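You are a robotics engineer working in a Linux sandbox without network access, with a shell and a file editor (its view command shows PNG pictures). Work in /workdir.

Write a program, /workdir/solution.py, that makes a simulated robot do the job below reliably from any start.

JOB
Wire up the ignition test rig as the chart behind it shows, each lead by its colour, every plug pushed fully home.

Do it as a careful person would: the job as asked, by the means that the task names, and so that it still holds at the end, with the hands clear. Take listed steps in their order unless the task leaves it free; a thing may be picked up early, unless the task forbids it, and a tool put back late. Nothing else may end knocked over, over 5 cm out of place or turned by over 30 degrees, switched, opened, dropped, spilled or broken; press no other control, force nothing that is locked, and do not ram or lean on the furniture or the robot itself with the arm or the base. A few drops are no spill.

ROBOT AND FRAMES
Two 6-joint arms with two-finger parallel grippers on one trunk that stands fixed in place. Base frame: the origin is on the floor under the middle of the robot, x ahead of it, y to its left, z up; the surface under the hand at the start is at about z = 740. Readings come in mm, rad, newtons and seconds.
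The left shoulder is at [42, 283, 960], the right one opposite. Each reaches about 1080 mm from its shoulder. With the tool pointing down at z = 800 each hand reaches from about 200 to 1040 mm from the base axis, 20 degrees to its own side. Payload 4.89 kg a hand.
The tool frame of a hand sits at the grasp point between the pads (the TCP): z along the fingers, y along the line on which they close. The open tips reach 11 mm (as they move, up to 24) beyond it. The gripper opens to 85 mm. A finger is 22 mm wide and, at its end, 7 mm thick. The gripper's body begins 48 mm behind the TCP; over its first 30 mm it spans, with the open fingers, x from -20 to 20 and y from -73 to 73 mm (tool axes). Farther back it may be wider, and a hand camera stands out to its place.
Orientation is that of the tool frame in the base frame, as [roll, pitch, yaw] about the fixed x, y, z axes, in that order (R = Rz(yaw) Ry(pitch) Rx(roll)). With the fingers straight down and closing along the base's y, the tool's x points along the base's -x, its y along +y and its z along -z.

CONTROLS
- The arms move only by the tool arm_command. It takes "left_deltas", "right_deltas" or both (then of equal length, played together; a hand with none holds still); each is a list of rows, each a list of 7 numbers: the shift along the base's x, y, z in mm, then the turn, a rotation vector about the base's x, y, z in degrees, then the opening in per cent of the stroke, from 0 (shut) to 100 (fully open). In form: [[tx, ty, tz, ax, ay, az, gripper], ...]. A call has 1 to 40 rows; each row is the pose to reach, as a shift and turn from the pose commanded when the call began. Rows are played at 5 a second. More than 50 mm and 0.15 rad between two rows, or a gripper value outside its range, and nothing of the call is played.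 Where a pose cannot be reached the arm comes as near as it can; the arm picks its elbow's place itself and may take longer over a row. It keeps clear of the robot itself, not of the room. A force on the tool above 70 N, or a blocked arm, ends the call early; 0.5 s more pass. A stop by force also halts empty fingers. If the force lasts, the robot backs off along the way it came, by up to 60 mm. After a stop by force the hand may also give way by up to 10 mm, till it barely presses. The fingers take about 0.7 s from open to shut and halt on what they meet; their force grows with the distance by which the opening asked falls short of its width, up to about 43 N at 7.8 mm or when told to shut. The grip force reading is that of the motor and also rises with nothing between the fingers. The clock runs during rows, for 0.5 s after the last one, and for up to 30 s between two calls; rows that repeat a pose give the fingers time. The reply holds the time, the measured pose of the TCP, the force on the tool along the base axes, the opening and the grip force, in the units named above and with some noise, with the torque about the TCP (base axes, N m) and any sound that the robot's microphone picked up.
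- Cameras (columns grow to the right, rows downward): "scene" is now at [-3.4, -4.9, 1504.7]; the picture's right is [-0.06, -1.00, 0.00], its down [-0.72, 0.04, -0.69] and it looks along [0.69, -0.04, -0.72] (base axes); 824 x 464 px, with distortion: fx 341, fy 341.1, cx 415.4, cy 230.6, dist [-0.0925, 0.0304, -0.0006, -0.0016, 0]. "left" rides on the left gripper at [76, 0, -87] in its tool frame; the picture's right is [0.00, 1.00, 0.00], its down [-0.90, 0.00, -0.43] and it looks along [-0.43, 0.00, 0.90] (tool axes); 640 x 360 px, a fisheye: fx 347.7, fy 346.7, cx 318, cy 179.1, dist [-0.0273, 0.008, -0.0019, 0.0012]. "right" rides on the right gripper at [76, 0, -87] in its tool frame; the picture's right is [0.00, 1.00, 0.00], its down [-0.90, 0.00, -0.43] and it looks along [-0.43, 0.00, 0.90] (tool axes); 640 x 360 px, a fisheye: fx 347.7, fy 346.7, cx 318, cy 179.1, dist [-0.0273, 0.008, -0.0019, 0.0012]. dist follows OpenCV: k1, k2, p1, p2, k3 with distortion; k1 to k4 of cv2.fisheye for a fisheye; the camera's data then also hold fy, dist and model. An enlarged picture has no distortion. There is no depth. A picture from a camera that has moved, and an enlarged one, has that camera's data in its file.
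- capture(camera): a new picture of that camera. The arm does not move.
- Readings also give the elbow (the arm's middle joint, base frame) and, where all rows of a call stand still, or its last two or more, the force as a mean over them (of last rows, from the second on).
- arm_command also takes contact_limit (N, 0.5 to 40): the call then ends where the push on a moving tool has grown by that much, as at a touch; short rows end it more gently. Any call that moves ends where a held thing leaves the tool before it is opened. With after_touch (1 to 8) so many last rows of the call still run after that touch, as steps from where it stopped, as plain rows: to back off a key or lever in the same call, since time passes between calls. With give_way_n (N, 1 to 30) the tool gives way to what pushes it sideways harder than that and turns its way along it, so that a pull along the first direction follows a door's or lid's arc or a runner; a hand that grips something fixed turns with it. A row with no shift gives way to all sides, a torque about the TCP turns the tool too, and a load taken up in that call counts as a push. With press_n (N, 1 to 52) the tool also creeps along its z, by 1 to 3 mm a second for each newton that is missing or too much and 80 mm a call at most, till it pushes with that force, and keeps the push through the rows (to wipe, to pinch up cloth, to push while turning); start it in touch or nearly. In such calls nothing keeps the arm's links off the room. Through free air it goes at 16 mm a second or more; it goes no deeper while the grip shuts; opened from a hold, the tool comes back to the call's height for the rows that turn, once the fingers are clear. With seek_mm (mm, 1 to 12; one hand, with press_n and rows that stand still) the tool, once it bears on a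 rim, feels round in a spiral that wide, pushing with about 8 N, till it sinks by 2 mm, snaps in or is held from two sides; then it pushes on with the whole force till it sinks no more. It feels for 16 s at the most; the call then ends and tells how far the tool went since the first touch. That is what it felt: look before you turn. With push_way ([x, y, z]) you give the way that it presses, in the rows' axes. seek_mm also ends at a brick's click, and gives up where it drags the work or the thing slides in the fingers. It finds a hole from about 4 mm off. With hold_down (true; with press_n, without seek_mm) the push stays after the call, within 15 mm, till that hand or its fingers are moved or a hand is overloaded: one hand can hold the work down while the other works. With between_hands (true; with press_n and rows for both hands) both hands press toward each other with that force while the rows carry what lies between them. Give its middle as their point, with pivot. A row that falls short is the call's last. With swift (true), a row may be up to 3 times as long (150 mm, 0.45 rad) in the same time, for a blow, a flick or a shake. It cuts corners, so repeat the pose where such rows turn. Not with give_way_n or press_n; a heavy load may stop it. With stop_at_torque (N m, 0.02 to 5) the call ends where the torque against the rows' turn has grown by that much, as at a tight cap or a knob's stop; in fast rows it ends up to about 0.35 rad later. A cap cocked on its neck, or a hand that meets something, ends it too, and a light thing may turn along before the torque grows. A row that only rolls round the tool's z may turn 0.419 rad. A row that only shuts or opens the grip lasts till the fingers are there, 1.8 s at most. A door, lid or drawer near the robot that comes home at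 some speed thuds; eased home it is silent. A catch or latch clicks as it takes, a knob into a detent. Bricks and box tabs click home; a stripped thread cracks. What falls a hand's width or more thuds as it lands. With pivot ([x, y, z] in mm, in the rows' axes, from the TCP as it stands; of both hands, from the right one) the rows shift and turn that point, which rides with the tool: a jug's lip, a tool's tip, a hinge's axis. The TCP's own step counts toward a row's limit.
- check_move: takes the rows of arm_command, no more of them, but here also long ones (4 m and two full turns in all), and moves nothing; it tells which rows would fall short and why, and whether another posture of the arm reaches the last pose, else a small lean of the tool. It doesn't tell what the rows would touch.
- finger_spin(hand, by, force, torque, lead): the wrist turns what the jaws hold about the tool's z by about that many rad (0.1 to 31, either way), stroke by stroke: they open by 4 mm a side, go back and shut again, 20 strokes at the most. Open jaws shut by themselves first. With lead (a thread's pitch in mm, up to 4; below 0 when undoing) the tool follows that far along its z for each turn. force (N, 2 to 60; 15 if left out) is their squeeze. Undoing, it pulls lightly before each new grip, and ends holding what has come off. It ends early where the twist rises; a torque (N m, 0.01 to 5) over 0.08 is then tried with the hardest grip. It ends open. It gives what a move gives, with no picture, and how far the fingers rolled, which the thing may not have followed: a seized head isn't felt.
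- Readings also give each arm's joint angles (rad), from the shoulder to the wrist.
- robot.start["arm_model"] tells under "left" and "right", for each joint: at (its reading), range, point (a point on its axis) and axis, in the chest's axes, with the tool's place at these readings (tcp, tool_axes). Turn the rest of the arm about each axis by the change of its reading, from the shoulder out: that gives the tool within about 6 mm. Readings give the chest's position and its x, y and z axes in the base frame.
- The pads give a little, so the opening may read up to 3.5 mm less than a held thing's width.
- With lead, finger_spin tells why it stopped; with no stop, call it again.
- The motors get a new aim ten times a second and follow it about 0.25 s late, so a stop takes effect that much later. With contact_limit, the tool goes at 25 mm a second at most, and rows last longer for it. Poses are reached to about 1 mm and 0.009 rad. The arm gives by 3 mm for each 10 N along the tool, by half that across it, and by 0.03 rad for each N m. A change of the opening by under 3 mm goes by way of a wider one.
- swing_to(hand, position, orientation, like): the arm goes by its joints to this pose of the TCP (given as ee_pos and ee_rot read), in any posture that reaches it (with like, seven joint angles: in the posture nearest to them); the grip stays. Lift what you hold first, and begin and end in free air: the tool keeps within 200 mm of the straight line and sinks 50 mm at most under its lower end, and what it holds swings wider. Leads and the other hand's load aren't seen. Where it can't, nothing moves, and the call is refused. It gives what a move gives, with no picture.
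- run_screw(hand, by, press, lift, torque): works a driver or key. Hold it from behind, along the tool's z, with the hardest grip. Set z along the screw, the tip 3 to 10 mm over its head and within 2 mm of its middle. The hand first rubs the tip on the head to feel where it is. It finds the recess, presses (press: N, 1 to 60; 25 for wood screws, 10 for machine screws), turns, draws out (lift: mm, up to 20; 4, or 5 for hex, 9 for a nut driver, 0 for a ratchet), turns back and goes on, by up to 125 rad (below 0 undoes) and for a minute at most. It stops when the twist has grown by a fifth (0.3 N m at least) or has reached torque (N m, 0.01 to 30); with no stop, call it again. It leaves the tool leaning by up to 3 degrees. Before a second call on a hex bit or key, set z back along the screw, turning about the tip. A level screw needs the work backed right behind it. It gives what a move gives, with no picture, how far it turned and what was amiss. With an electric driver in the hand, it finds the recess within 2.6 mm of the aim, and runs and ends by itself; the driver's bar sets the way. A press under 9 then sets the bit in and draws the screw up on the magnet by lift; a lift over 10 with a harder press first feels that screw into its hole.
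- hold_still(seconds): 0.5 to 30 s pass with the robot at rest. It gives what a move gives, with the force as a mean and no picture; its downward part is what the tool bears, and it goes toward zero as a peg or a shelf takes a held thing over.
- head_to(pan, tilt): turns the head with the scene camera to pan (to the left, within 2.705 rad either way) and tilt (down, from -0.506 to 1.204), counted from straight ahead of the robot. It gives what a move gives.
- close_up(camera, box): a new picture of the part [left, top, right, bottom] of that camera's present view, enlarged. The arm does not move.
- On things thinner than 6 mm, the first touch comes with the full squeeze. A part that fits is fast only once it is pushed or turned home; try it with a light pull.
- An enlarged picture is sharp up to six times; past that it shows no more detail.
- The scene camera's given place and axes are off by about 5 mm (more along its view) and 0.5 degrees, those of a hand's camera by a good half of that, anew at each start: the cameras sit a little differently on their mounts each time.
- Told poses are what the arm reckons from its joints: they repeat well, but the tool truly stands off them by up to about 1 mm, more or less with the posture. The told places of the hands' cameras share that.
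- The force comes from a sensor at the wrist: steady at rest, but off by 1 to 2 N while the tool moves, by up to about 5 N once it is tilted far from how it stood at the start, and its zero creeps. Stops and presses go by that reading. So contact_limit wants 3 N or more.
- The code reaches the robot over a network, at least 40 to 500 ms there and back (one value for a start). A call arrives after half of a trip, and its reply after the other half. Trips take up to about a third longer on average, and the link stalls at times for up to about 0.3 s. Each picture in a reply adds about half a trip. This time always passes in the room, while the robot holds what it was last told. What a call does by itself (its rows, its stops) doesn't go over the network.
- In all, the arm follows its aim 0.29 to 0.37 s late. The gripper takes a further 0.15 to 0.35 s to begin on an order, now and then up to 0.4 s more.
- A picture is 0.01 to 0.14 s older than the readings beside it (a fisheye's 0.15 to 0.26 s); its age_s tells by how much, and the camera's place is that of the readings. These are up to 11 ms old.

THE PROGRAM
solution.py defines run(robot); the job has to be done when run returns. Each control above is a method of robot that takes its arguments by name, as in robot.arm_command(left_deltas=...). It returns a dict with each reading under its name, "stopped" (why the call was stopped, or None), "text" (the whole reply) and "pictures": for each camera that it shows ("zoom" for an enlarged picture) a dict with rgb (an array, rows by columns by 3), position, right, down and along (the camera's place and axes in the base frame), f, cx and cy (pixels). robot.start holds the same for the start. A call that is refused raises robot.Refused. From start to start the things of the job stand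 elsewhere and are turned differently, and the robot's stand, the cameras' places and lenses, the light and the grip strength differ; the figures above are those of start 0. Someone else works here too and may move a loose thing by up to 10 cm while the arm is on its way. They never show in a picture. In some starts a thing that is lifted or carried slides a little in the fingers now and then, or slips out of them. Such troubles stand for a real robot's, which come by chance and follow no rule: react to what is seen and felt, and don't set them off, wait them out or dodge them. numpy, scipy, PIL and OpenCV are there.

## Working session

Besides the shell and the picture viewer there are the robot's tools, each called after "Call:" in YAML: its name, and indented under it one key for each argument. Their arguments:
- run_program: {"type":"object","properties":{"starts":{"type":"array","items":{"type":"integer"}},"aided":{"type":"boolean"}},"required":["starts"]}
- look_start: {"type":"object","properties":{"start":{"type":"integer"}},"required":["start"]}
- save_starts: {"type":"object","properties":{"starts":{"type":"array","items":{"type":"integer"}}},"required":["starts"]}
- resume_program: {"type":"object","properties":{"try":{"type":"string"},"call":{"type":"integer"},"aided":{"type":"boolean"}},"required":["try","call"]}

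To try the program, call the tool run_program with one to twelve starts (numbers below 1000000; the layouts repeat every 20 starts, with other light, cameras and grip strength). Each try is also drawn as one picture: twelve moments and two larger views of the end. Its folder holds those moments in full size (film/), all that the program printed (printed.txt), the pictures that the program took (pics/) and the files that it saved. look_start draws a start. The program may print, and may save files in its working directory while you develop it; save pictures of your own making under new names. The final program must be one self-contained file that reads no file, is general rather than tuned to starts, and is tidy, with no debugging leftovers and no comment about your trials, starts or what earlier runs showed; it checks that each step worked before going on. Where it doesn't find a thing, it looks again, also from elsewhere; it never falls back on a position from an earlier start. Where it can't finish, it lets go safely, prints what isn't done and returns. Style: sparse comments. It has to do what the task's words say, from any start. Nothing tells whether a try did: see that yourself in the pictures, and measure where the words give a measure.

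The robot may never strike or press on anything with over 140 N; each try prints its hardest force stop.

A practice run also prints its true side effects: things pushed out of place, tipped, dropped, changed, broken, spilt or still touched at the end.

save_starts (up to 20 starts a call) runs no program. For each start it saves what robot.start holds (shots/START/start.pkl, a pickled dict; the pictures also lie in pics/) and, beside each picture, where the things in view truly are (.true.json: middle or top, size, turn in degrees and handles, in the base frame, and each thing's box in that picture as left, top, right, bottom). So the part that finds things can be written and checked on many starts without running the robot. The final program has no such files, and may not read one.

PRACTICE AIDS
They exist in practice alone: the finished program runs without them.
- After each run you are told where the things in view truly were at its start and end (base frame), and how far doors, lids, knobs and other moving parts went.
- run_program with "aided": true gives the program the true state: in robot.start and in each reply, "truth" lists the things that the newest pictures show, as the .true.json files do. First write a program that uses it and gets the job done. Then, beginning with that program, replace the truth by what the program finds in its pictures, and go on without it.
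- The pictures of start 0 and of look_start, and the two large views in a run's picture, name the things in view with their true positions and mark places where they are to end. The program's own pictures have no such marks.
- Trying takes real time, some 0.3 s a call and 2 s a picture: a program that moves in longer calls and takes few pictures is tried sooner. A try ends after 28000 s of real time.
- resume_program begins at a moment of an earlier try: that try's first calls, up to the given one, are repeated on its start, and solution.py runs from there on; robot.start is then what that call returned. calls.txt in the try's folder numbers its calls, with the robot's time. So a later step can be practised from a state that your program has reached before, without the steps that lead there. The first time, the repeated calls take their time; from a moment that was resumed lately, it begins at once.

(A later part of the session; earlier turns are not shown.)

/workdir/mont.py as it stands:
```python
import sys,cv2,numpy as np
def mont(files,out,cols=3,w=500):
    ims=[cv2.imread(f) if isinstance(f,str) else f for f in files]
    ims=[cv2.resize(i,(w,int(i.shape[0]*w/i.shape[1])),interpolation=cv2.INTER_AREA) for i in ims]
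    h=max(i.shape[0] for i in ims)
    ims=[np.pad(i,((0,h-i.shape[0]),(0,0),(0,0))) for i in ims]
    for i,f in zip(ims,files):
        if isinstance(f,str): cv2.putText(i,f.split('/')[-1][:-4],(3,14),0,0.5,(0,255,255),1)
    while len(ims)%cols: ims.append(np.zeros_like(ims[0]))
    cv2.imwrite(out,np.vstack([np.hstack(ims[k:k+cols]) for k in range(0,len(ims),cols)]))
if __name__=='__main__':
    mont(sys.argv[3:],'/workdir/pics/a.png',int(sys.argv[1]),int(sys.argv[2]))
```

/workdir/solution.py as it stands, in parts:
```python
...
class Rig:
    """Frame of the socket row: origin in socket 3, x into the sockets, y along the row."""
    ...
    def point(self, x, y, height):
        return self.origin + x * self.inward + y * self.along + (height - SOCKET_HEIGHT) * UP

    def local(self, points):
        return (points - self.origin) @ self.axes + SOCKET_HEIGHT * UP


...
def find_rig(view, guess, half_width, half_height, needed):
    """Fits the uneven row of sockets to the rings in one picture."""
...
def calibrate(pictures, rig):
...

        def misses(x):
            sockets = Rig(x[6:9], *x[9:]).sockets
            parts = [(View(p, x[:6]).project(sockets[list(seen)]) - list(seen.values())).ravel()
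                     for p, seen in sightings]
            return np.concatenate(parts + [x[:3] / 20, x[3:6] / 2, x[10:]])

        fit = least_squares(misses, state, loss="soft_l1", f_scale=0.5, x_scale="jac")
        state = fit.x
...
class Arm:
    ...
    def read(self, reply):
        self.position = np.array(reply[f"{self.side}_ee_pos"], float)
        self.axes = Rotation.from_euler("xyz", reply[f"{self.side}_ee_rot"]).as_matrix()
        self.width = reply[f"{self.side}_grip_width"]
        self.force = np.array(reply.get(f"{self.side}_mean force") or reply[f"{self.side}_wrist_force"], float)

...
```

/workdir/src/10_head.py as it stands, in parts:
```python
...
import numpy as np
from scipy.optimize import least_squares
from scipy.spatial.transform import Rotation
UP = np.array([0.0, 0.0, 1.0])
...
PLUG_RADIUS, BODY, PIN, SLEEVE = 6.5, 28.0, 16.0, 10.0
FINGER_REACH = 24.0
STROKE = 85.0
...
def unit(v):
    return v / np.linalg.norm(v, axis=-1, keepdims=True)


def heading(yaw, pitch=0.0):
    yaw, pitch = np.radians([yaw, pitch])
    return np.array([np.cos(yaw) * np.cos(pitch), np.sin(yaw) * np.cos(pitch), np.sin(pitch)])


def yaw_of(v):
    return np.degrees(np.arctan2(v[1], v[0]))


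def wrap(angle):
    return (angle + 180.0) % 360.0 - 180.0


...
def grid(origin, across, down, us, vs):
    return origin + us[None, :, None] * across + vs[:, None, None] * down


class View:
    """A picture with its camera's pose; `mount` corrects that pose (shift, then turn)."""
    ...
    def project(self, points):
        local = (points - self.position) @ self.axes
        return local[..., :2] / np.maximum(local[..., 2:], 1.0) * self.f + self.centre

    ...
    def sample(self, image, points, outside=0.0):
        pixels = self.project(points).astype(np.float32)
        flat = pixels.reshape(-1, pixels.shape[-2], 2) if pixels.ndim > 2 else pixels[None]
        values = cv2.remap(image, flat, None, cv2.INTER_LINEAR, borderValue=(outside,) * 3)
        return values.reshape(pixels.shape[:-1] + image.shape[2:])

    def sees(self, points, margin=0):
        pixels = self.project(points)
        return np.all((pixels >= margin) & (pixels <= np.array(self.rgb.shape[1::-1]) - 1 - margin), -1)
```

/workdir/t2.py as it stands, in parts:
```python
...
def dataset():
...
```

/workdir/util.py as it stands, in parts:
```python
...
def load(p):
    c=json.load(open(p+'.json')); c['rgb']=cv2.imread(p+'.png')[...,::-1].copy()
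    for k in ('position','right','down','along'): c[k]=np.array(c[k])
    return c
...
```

```bash
cd /workdir; cat > src/30_plugs.py <<'E'
def ramp(values, low, high):
    return np.clip((values - low) / (high - low), 0, 1)


def chroma(rgb):
    """Log ratios of red and of blue to green."""
    log = np.log(cv2.GaussianBlur(rgb.astype(np.float32), (0, 0), 0.8) + 5)
    return log[..., [0, 2]] - log[..., 1:2]


def bench_tint(view, rig):
    """Chroma of the bench top, which the leads' colours are judged against."""
    points = grid(rig.point(0, 0, 0), rig.along, rig.inward, np.arange(-300, 300, 5.0), np.arange(-350, -60, 5.0))
    return np.median(view.sample(chroma(view.rgb), points)[view.sees(points)], 0)


def lead_masks(view, tint, distance):
    """For each colour, how much each pixel looks like that lead (0 to 1)."""
    a, b = np.moveaxis(chroma(view.rgb) - tint, -1, 0)
    smooth = cv2.GaussianBlur(view.rgb, (0, 0), 0.8)
    lit = ramp(smooth.max(2).astype(np.float32), 18, 32)
    masks = {"red": ramp(a, 0.5, 0.8),
             "green": ramp(-a, 0.22, 0.48) * ramp(-b, 0.05, 0.2),
             "blue": ramp(b, 0.32, 0.6),
             "yellow": ramp(-b, 0.3, 0.6) * ramp(a, -0.22, -0.08) * ramp(a, 0.75, 0.6)}
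    per_mm = view.f / distance
    around = cv2.medianBlur(smooth[..., 0], min(2 * int(22 * per_mm) + 1, 251))
    contrast = np.log((smooth[..., 0] + 5.0) / (around + 5.0))
    coloured = cv2.dilate(np.max(list(masks.values()), 0), np.ones((3, 3)))
    masks["white"] = (ramp(contrast, 0.1, 0.3) * ramp(a, 0.03, 0.1) * ramp(a, 0.4, 0.3)
                      * ramp(b, -0.12, -0.02) * ramp(b, 0.35, 0.25) * (1 - coloured))
    return {colour: (mask * lit).astype(np.float32) for colour, mask in masks.items()}


def others(masks, colour):
    return np.max([mask for name, mask in masks.items() if name != colour], 0)


class Plug:
    """`front` is where the pin leaves the body; `axis` points along the pin."""

    def __init__(self, colour, front, axis, score=0.0):
        self.colour, self.front, self.axis, self.score = colour, front, axis, score
        self.yaw = yaw_of(axis)
        self.pitch = np.degrees(np.arcsin(axis[2]))
        self.middle = self.at(-BODY / 2)

    def at(self, along):
        return self.front + along * self.axis


def plug_template():
    """Places about the body's middle (along + i * across), and the weight of lead colour at each."""
    parts = [(np.arange(-12, 13, 3), (-4.5, -1.5, 1.5, 4.5), 1.0),
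             (np.arange(-12, 13, 3), (-10.5, 10.5), -0.7),
             ((-19, -22, -25, -28, -31), (-1, 1), 0.4),
             ((-23, -27, -31), (-7, 7), -0.3),
             ((21, 24, 27, 30), (-4, -1.5, 1.5, 4), -0.5)]
    places = [complex(s, t) for along, across, _ in parts for s in along for t in across]
    weights = [w / len(along) / len(across) for along, across, w in parts for _ in along for _ in across]
    return np.array(places), np.array(weights) / 1.4


def find_plugs(view, rig, colour, middle, radius):
    """Plugs of one colour that lie on the bench within `radius` of `middle`, best first."""
    x, y, _ = rig.local(middle)
    xs = np.arange(x - radius - 40, min(x + radius + 40, 20))
    ys = np.arange(y - radius - 40, y + radius + 40)
    plane = grid(rig.point(0, 0, PLUG_RADIUS), rig.inward, rig.along, xs, ys)
    own = view.sample(view.masks[colour], plane)
    hidden = view.sample(others(view.masks, colour), plane)
    solid = cv2.GaussianBlur(own, (0, 0), 4.0)
    solid[:, xs > -20] = 0
    peaks = np.argwhere((solid == cv2.dilate(solid, np.ones((7, 7)))) & (solid > 0.42))
    places, weights = plug_template()
    yaws = np.arange(0, 360, 6.0)
    shifts = (np.arange(-12, 13, 1.5)[:, None] + 1j * np.array([-3, -1.5, 0, 1.5, 3])).ravel()
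    turns = np.exp(1j * np.radians(yaws))[:, None, None]
    found = []
    for row, col in sorted(peaks, key=lambda p: -solid[tuple(p)])[:25]:
        spots = complex(col, row) + turns * (shifts[:, None] + places)
        maps = np.stack([spots.real, spots.imag], -1).reshape(-1, len(places), 2).astype(np.float32)
        lead, covered = (cv2.remap(image, maps, None, cv2.INTER_LINEAR) for image in (own, hidden))
        scores = lead @ weights + 0.6 * np.minimum(covered, 1 - lead) @ np.maximum(weights, 0)
        i, j = divmod(int(scores.argmax()), len(shifts))
        spot = complex(col, row) + turns[i, 0, 0] * shifts[j]
        axis = heading(rig.yaw + yaws[i])
        centre = rig.point(xs[0] + spot.real, ys[0] + spot.imag, PLUG_RADIUS)
        if scores.max() > 0.55 and np.linalg.norm((centre - middle)[:2]) < radius:
            found.append(Plug(colour, centre + axis * BODY / 2, axis, scores.max()))
    return distinct(found)


def distinct(plugs):
    kept = []
    for plug in sorted(plugs, key=lambda p: -p.score):
        if all(gap_between(plug, other) > 11 for other in kept):
            kept.append(plug)
    return kept


def gap_between(one, other):
    steps = np.linspace(-BODY, 0, 8)[:, None]
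    return np.linalg.norm((one.at(steps)[:, None] - other.at(steps))[..., :2], axis=-1).min()


def outline(plug, eye):
    """Points on the plug's outline as seen from `eye`."""
    sight = unit(plug.middle - eye)
    side = unit(np.cross(plug.axis, sight))
    top = np.cross(plug.axis, side)
    top = -top if top @ sight > 0 else top
    ahead = top if plug.axis @ sight > 0 else -top
    sides = [(s, PLUG_RADIUS) for s in np.linspace(-25.5, -2.5, 9)]
    sides += [(s, SLEEVE_RADIUS + (s + BODY) * SLEEVE_TAPER) for s in (-35.0, -36.5)]
    points = [plug.at(s) + sign * radius * side for s, radius in sides for sign in (-1, 1)]
    rim = PLUG_RADIUS - 0.25
    points += [plug.at(-0.25) + rim * (np.cos(t) * ahead + np.sin(t) * side) for t in np.linspace(-0.9, 0.9, 8)]
    points += [plug.at(0.25 - BODY) - rim * (np.cos(t) * ahead + np.sin(t) * side) for t in (-1.1, -0.9, 0.9, 1.1)]
    return np.array(points)


def fit_plug(views, start, freedom):
    """Fits the plug's outline to its colour; `freedom` bounds (along, across, up, yaw, pitch) softly."""
    side = unit(np.cross(UP, start.axis))

    def posed(x):
        axis = heading(start.yaw + x[3], start.pitch + x[4])
        return Plug(start.colour, start.middle + x[0] * start.axis + x[1] * side + x[2] * UP + axis * BODY / 2, axis)

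    def sampled(images, x):
        plug = posed(x)
        pixels = [view.project(outline(plug, view.position)) for view in views]
        return np.concatenate([map_coordinates(image, p.T[::-1], order=1) for image, p in zip(images, pixels)])

    state = np.zeros(5)
    for blur in (2.2, 1.0, 0.5):
        sigmas = [blur * view.f / np.linalg.norm(start.middle - view.position) for view in views]
        own = [cv2.GaussianBlur(v.masks[start.colour], (0, 0), s) for v, s in zip(views, sigmas)]
        foreign = [cv2.GaussianBlur(others(v.masks, start.colour), (0, 0), s) for v, s in zip(views, sigmas)]
        weight = ramp(sampled(foreign, state), 0.3, 0.1)
        level = 0.5 - 0.02 * blur
        fit = least_squares(lambda x: np.r_[weight * (sampled(own, x) - level) / 0.2, x / freedom], state,
                            loss="soft_l1", x_scale=[1, 1, 1, 4, 4], max_nfev=30)
        state = fit.x
    plug = posed(state)
    plug.score = np.sum(weight * (np.abs(sampled(own, state) - 0.5) < 0.35)) / max(weight.sum(), 0.5 * len(weight))
    return plug


E
sed -i 's/^from scipy.optimize/from scipy.ndimage import map_coordinates\nfrom scipy.optimize/; s/^FINGER_REACH/SLEEVE_RADIUS, SLEEVE_TAPER = 3.9, 0.1\nFINGER_REACH/' src/10_head.py
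cat src/10* src/20* src/30* src/50* src/90_test.py > solution.py
cat > t3.py <<'E'
from t2 import *
from mont import mont
import time
COL={'red':(0,0,255),'green':(0,255,0),'blue':(255,80,0),'yellow':(0,255,255),'white':(255,255,255)}
def maskim(v): return np.clip(sum(m[...,None]*np.array(COL[c]) for c,m in v.masks.items()),0,255).astype('u1')
if __name__=='__main__':
  ims=[];errs=[];ov=[]
  for s,k,vs,rig,T in dataset():
    tint=bench_tint(vs[0],rig)
    for v in vs: v.masks=lead_masks(v,tint,v.position[2]-rig.bench)
    ims+=[maskim(vs[0])]
    out=[];t0=time.time()
    for c in COL:
        for p in find_plugs(vs[0],rig,c,rig.point(-100,0,0),420):
            tr=min([t for t in T if t[0]==c],key=lambda t:np.linalg.norm(t[1]-p.middle))
            d=np.linalg.norm(tr[1]-p.middle); 
            out.append(f'{c[0]}{p.score:.2f}'+('' if d<6 and abs(wrap(p.yaw-tr[2]))<10 else f'(BAD d{d:.0f} y{wrap(p.yaw-tr[2]):.0f})'))
            u=[v for v in vs[1:] if v.sees(p.at(np.array([[-45],[10]])),25).all()]
            if len(u)==2 and d<8:
                q=fit_plug(u,p,np.array([10,10,3,20,6])); e=q.at(-11)-tr[1]-[0,0,.4]
                errs.append([e@q.axis,e@heading(q.yaw+90),q.middle[2]-rig.bench-6.5,wrap(q.yaw-tr[2]),q.pitch,q.score]); print('   ',c,np.round(errs[-1],2))
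                v=u[0];im=cv2.resize(v.rgb[...,::-1],None,fx=3,fy=3,interpolation=cv2.INTER_CUBIC)
                for x in v.project(outline(q,v.position)): cv2.circle(im,tuple(((x+.5)*3).astype(int)),2,(255,0,255),-1)
                ov.append(cv2.getRectSubPix(im,(460,460),tuple(v.project(q.at(-14))*3)))
    print(s,k,' '.join(out),round(time.time()-t0,1))
  mont(ims[:15],'pics/a.png',5,320);mont(ov[:8],'pics/b.png',4,400)
  print(np.mean(errs,0),np.std(errs,0))
E
python3 t3.py
```

```text
    red [-0.39 -0.55 -0.2   0.07 -0.    0.82]
1 0 r1.00 r0.99 r0.64(BAD d79 y-163) g1.00 g0.99 g0.60(BAD d158 y-177) g0.57(BAD d97 y153) g0.56(BAD d60 y-179) g0.56(BAD d59 y-21) b0.99 b0.98(BAD d8 y3) b0.57(BAD d110 y3) b0.56(BAD d57 y-177) w0.98 w0.73(BAD d63 y171) w0.60(BAD d399 y-105) 0.4
    white [ 2.22 -0.21 -0.01  2.66  0.06  0.59]
1 1 r1.00 r1.00 r0.64(BAD d138 y179) r0.57(BAD d70 y-169) g1.00 g0.99 g0.63(BAD d119 y-161) g0.59(BAD d94 y153) g0.59(BAD d177 y57) g0.58(BAD d51 y-177) g0.55(BAD d172 y145) y0.99 y0.99 y0.59(BAD d143 y170) y0.58(BAD d55 y176) w0.99 w0.97 w0.69(BAD d159 y-129) w0.67(BAD d201 y150) w0.57(BAD d53 y-177) w0.57(BAD d117 y165) 0.4
    red [ 0.18 -0.45  0.    0.59  0.01  0.99]
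3 0 r1.00 r0.99 r0.62(BAD d116 y-5) g0.99 g0.96(BAD d9 y-0) g0.58(BAD d53 y-177) g0.57(BAD d159 y-171) g0.55(BAD d65 y18) b0.98 b0.98 b0.59(BAD d157 y-171) w0.97 w0.77(BAD d376 y-152) w0.68(BAD d49 y148) w0.68(BAD d404 y-158) w0.67(BAD d68 y148) 0.3
    green [-0.47  0.5  -0.17  0.05  0.    1.  ]
    white [ 2.46  0.49  0.02 -1.16 -0.02  0.53]
3 1 r1.00 r0.68(BAD d143 y175) g1.00 g0.81(BAD d23 y-3) g0.57(BAD d55 y-180) g0.57(BAD d127 y165) g0.55(BAD d175 y156) y1.00 y0.94 y0.60(BAD d49 y-179) y0.58(BAD d141 y163) y0.58(BAD d49 y178) w0.98 w0.93 w0.82(BAD d209 y152) w0.73(BAD d161 y-152) w0.59(BAD d61 y178) w0.58(BAD d49 y176) w0.55(BAD d120 y-154) 0.5
    red [ 1.58 -1.29 -0.22  1.54 -0.    0.9 ]
4 0 r0.99 r0.98 r0.58(BAD d50 y-178) g1.00 g1.00 b1.00 b1.00 w0.85 w0.76(BAD d431 y-151) w0.68(BAD d97 y155) w0.68(BAD d459 y-157) 0.3
4 1 r1.00 g1.00 g0.99 g0.57(BAD d52 y-176) g0.57(BAD d52 y178) y0.99 y0.99 y0.62(BAD d71 y162) w1.00 w0.95 w0.92(BAD d162 y-151) w0.56(BAD d115 y155) 0.2
    red [-0.84 -0.12 -0.05  0.71 -0.    0.95]
6 0 r1.00 r0.99 g1.00 g1.00 g0.58(BAD d69 y178) g0.56(BAD d59 y179) b0.99 b0.98 w0.86(BAD d5 y179) w0.70(BAD d441 y-157) w0.62(BAD d80 y125) 0.3
    green [-2.24 -0.9   0.28 -0.19 -0.21  0.84]
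6 1 r0.98(BAD d7 y2) g1.00(BAD d8 y-0) g1.00 g0.57(BAD d56 y-174) g0.55(BAD d54 y179) y0.99 y0.90 y0.66(BAD d55 y-171) w0.99 w0.98 w0.64(BAD d144 y120) w0.62(BAD d142 y-174) w0.61(BAD d86 y-174) w0.56(BAD d201 y180) 0.3
    red [ 1.04  0.85  0.05 -0.44 -0.11  1.  ]
9 0 r0.99 r0.98 g1.00 g0.98(BAD d6 y0) g0.58(BAD d52 y174) g0.58(BAD d122 y178) b0.98 b0.84(BAD d11 y4) w0.74(BAD d88 y154) w0.73(BAD d451 y-122) w0.71 w0.69(BAD d425 y-152) 0.4
    green [ 1.92  1.    0.11  0.31 -0.    0.93]
9 1 r0.99 r0.82(BAD d11 y-4) r0.57(BAD d130 y164) g1.00 g0.99 g0.57(BAD d140 y28) y1.00 y1.00 w0.95 w0.77(BAD d148 y154) w0.77(BAD d221 y-146) w0.71 0.3
    green [ 0.7  -1.54 -0.74  0.98  0.    1.  ]
13 0 r0.99 r0.98 r0.75(BAD d132 y9) r0.67(BAD d140 y-165) r0.61(BAD d188 y-111) r0.57(BAD d65 y-177) g1.00 g0.98 b0.98 b0.96 b0.57(BAD d73 y-178) w0.99 w0.90(BAD d6 y-1) w0.76(BAD d368 y-157) w0.63(BAD d33 y149) 0.3
    white [-0.08 -0.88  0.16 -0.88  0.04  0.93]
    white [ 0.92 -0.77  0.04 -0.55  0.    0.91]
13 1 r0.98 g0.99 g0.99 g0.60(BAD d158 y-172) g0.57(BAD d60 y-178) y0.96 y0.96 y0.69(BAD d139 y169) w1.00 w0.98 w0.62(BAD d98 y-157) w0.60(BAD d130 y-151) w0.57(BAD d115 y5) w0.56(BAD d156 y-175) w0.56(BAD d51 y-175) w0.56(BAD d55 y179) 0.4
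    red [-0.27 -0.33  0.17 -2.08  0.    0.82]
18 0 r0.99 r0.97 r0.57(BAD d51 y-177) g1.00 g1.00 g0.63(BAD d60 y-180) g0.61(BAD d130 y168) g0.59(BAD d135 y-12) b1.00 b1.00 b0.60(BAD d82 y-6) b0.58(BAD d51 y-180) w0.98 w0.76(BAD d437 y22) w0.69(BAD d132 y130) 0.3
    white [ 1.43 -1.35  0.14 -0.69  0.59  0.65]
18 1 r0.96 g0.99 g0.75(BAD d25 y0) g0.64(BAD d73 y174) g0.62(BAD d120 y168) g0.60(BAD d130 y-6) y1.00 y1.00 y0.60(BAD d143 y171) y0.59(BAD d55 y178) y0.58(BAD d104 y159) w0.96 w0.94 w0.84(BAD d226 y124) w0.63(BAD d201 y-176) w0.58(BAD d141 y178) w0.57(BAD d103 y160) w0.57(BAD d51 y-176) w0.55(BAD d154 y-176) w0.55(BAD d59 y178) 0.4
    red [-0.46 -0.89  0.52 -0.05 -0.01  0.91]
19 0 r1.00 r0.99 r0.76(BAD d137 y-162) r0.61(BAD d55 y-176) r0.61(BAD d153 y178) r0.56(BAD d55 y180) g1.00 g0.99(BAD d10 y-1) g0.58(BAD d57 y-179) b1.00 b0.98 b0.71(BAD d181 y-67) b0.64(BAD d112 y9) b0.58(BAD d153 y-171) w1.00 w0.89(BAD d87 y179) w0.74(BAD d447 y-127) 0.4
    green [ 0.62 -1.36  0.04 -0.62  0.12  0.97]
19 1 r1.00 r0.85(BAD d5 y178) r0.62(BAD d70 y-168) g1.00 g1.00 g0.60(BAD d169 y161) g0.59(BAD d52 y-173) g0.58(BAD d53 y179) g0.56(BAD d116 y-163) y1.00 y0.98(BAD d13 y-2) y0.80(BAD d143 y-20) y0.59(BAD d57 y172) w0.99 w0.99 w0.78(BAD d155 y180) w0.71(BAD d168 y-121) w0.65(BAD d198 y-121) w0.58(BAD d155 y-175) w0.57(BAD d58 y179) w0.57(BAD d100 y-1) w0.57(BAD d191 y-108) 0.3
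[ 0.49012039 -0.45879622  0.00832428  0.01352161  0.02830895  0.86618073] [1.19598875 0.76503748 0.25358821 1.06284951 0.1566622  0.14190576]
```

View /workdir/pics/a.png

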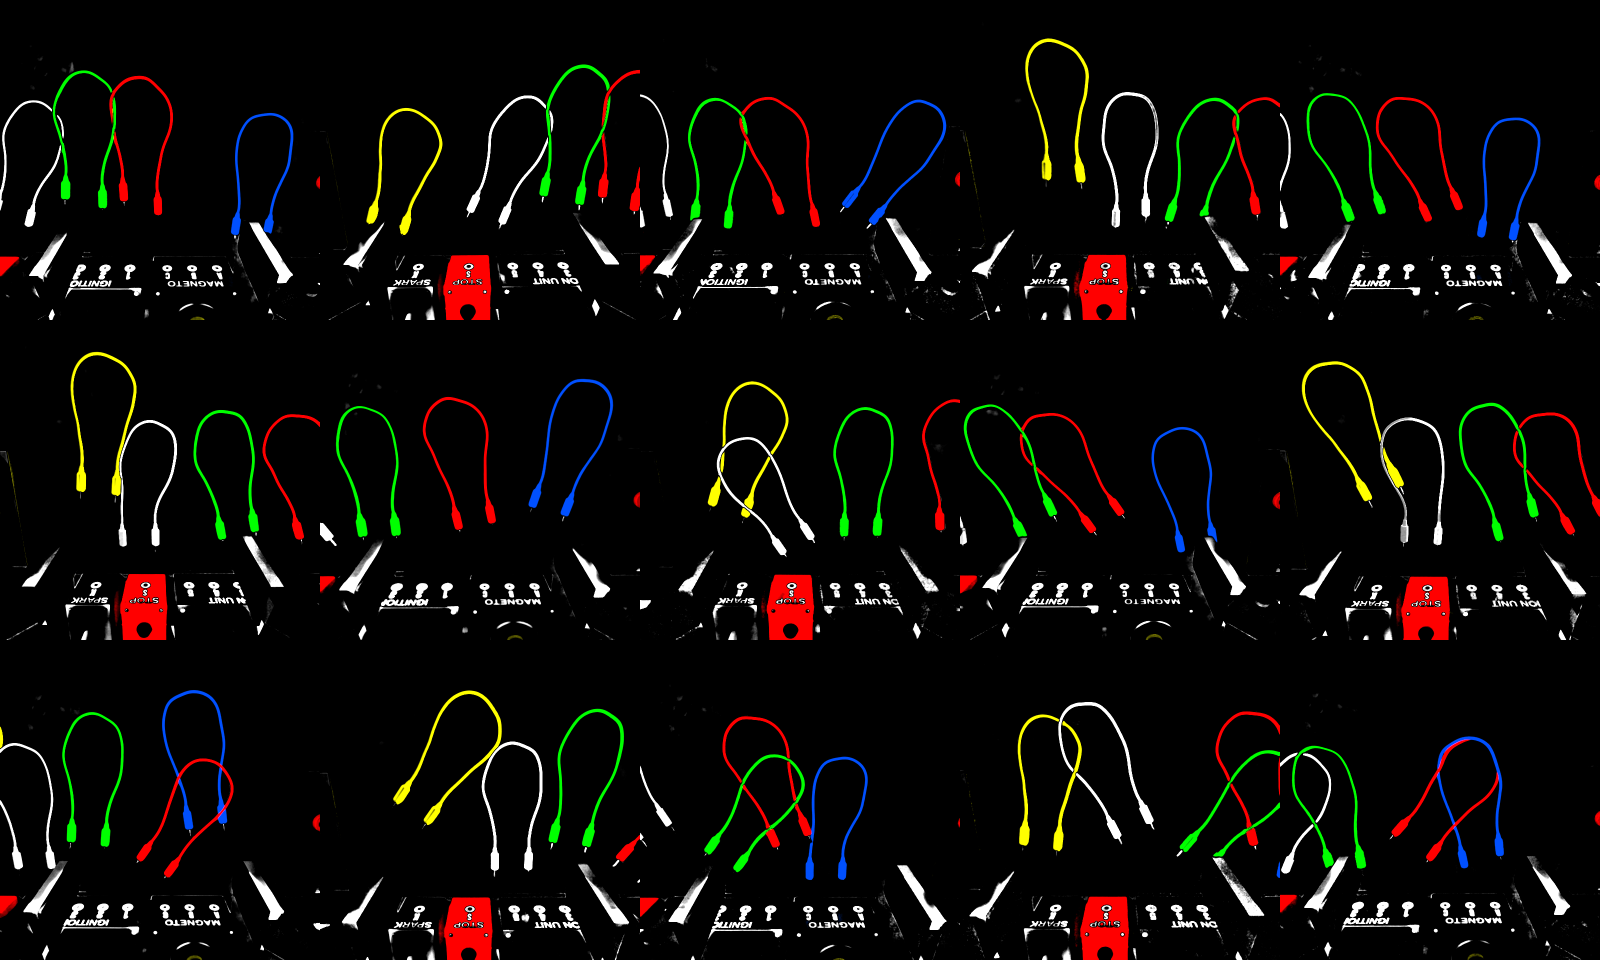

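View /workdir/pics/b.png

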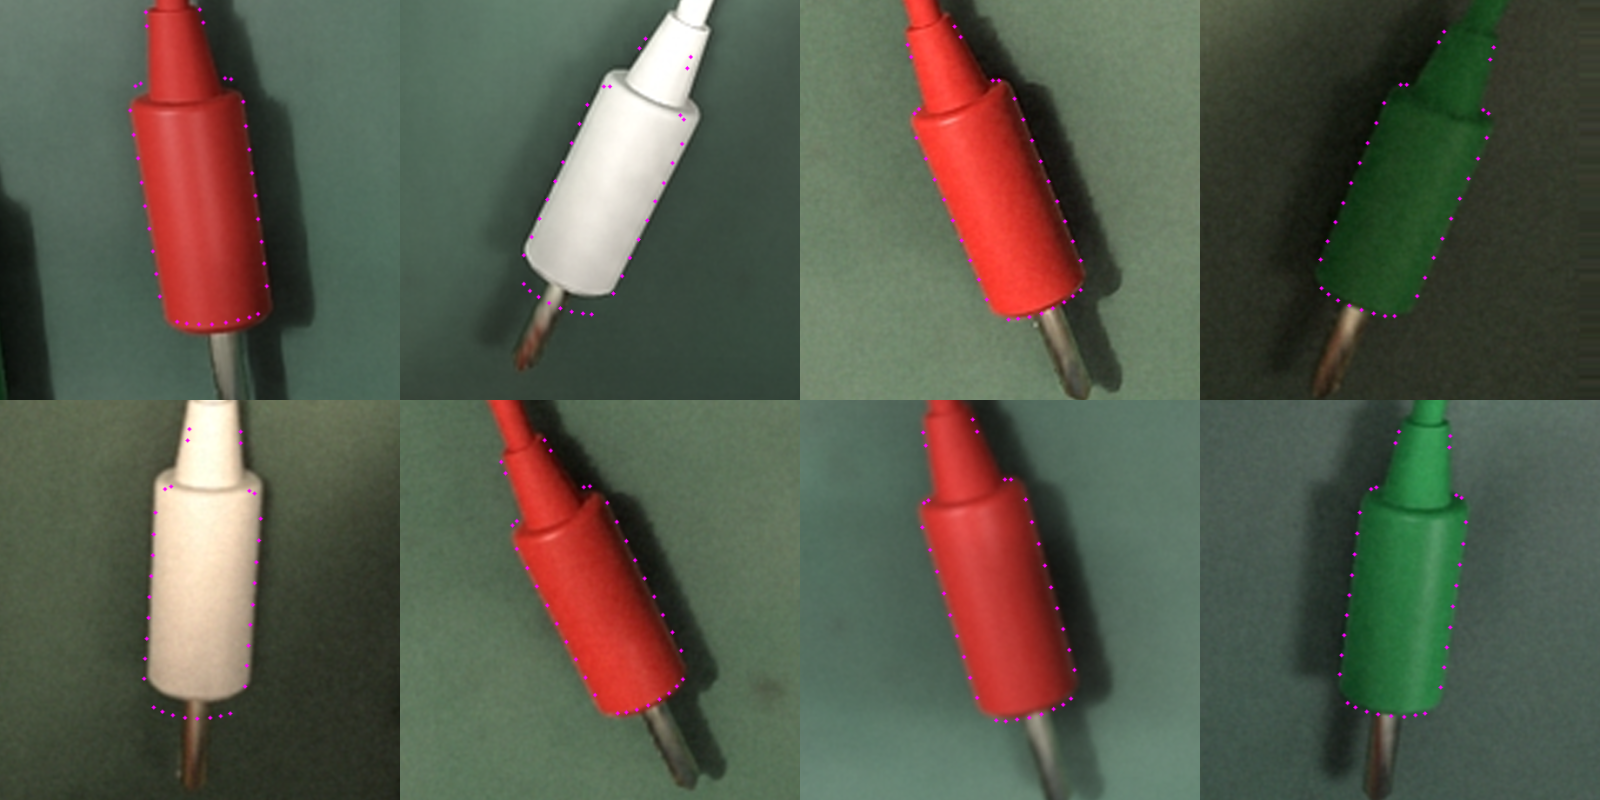

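```bash
cd /workdir; python3 - <<'E'
s=open('src/30_plugs.py').read()
s=s.replace('''        fit = least_squares(lambda x: np.r_[weight * (sampled(own, x) - level) / 0.2, x / freedom], state,
                            loss="soft_l1", x_scale=[1, 1, 1, 4, 4], max_nfev=30)
        state = fit.x
''','''
        def misses(x):
            return np.r_[weight * (sampled(own, x) - level) / 0.2, x / freedom]

        state = least_squares(misses, state, jac=lambda x: approx_fprime(x, misses, 0.03), loss="soft_l1",
                              x_scale=[1, 1, 1, 4, 4], max_nfev=25).x
''')
s=s.replace("(np.arange(-12, 13, 3), (-4.5, -1.5, 1.5, 4.5), 1.0)","(np.arange(-12, 13, 3), (-4.7, -3.7, 0, 3.7, 4.7), 1.0)").replace("scores.max() > 0.55","scores.max() > 0.72")
open('src/30_plugs.py','w').write(s)
s=open('src/10_head.py').read()
s=s.replace("import least_squares","import approx_fprime, least_squares")
open('src/10_head.py','w').write(s)
E
cat src/10* src/20* src/30* src/50* src/90_test.py > solution.py; python3 t3.py | cut -c1-150 | grep -v "^[0-9]"
cat > t4.py <<'E'
from t2 import *
from mont import mont
ims=[]
for s in (1,3,4,6,9,13,18,19):
    z=sorted(glob.glob(f'runs/005_start{s}/pics/*zoom.png'))
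    rig=find_rig(View(load(z[0][:-4])),Rig([810,0,785],0),420,150,8); v=View(load(z[1][:-4]))
    im=v.sample(v.rgb,grid(rig.point(130,0,0),rig.along,UP,np.arange(250,-250,-.5),np.arange(430,230,-.5)))
    ims.append(im[...,::-1].copy())
cv2.imwrite('pics/a.png',np.vstack([np.hstack(ims[:2]),np.hstack(ims[3:5])]))
E
python3 t4.py
```

```text
    red [ 0.93 -0.5  -0.69  0.59  0.21  0.85]
    white [-0.56 -0.3   0.63  0.6  -0.88  0.93]
    red [ 0.11 -0.49  0.09  0.06  0.2   1.  ]
    green [-0.53  0.47 -0.15  0.04 -0.47  1.  ]
    white [-0.05  0.55  0.6   0.64  0.09  0.84]
    red [ 1.67 -1.44  0.23  0.34  0.12  0.97]
    red [-0.96 -0.21 -0.38 -0.05  0.56  0.99]
    green [-2.64 -1.    1.01  0.06 -0.14  0.84]
    red [ 0.98  0.93  0.21  0.07 -0.5   1.  ]
    green [ 1.67  0.98  0.24  0.33 -0.35  0.94]
    green [ 0.7  -1.69 -0.87  0.32  0.2   1.  ]
    white [-0.35 -0.9   0.88  0.08 -0.9   1.  ]
    white [ 0.6  -0.76  0.32 -0.33  0.43  0.91]
    red [-0.46 -0.12  0.75 -0.08 -0.02  1.  ]
    red [-0.39 -0.9   0.92  0.32 -2.84  1.  ]
    green [ 0.26 -1.24  0.4   0.53 -0.04  1.  ]
[ 0.06092434 -0.41392755  0.26231471  0.22060064 -0.27024334  0.95349309] [1.0387907  0.7877861  0.54143059 0.27333352 0.77994808 0.06099485]
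```

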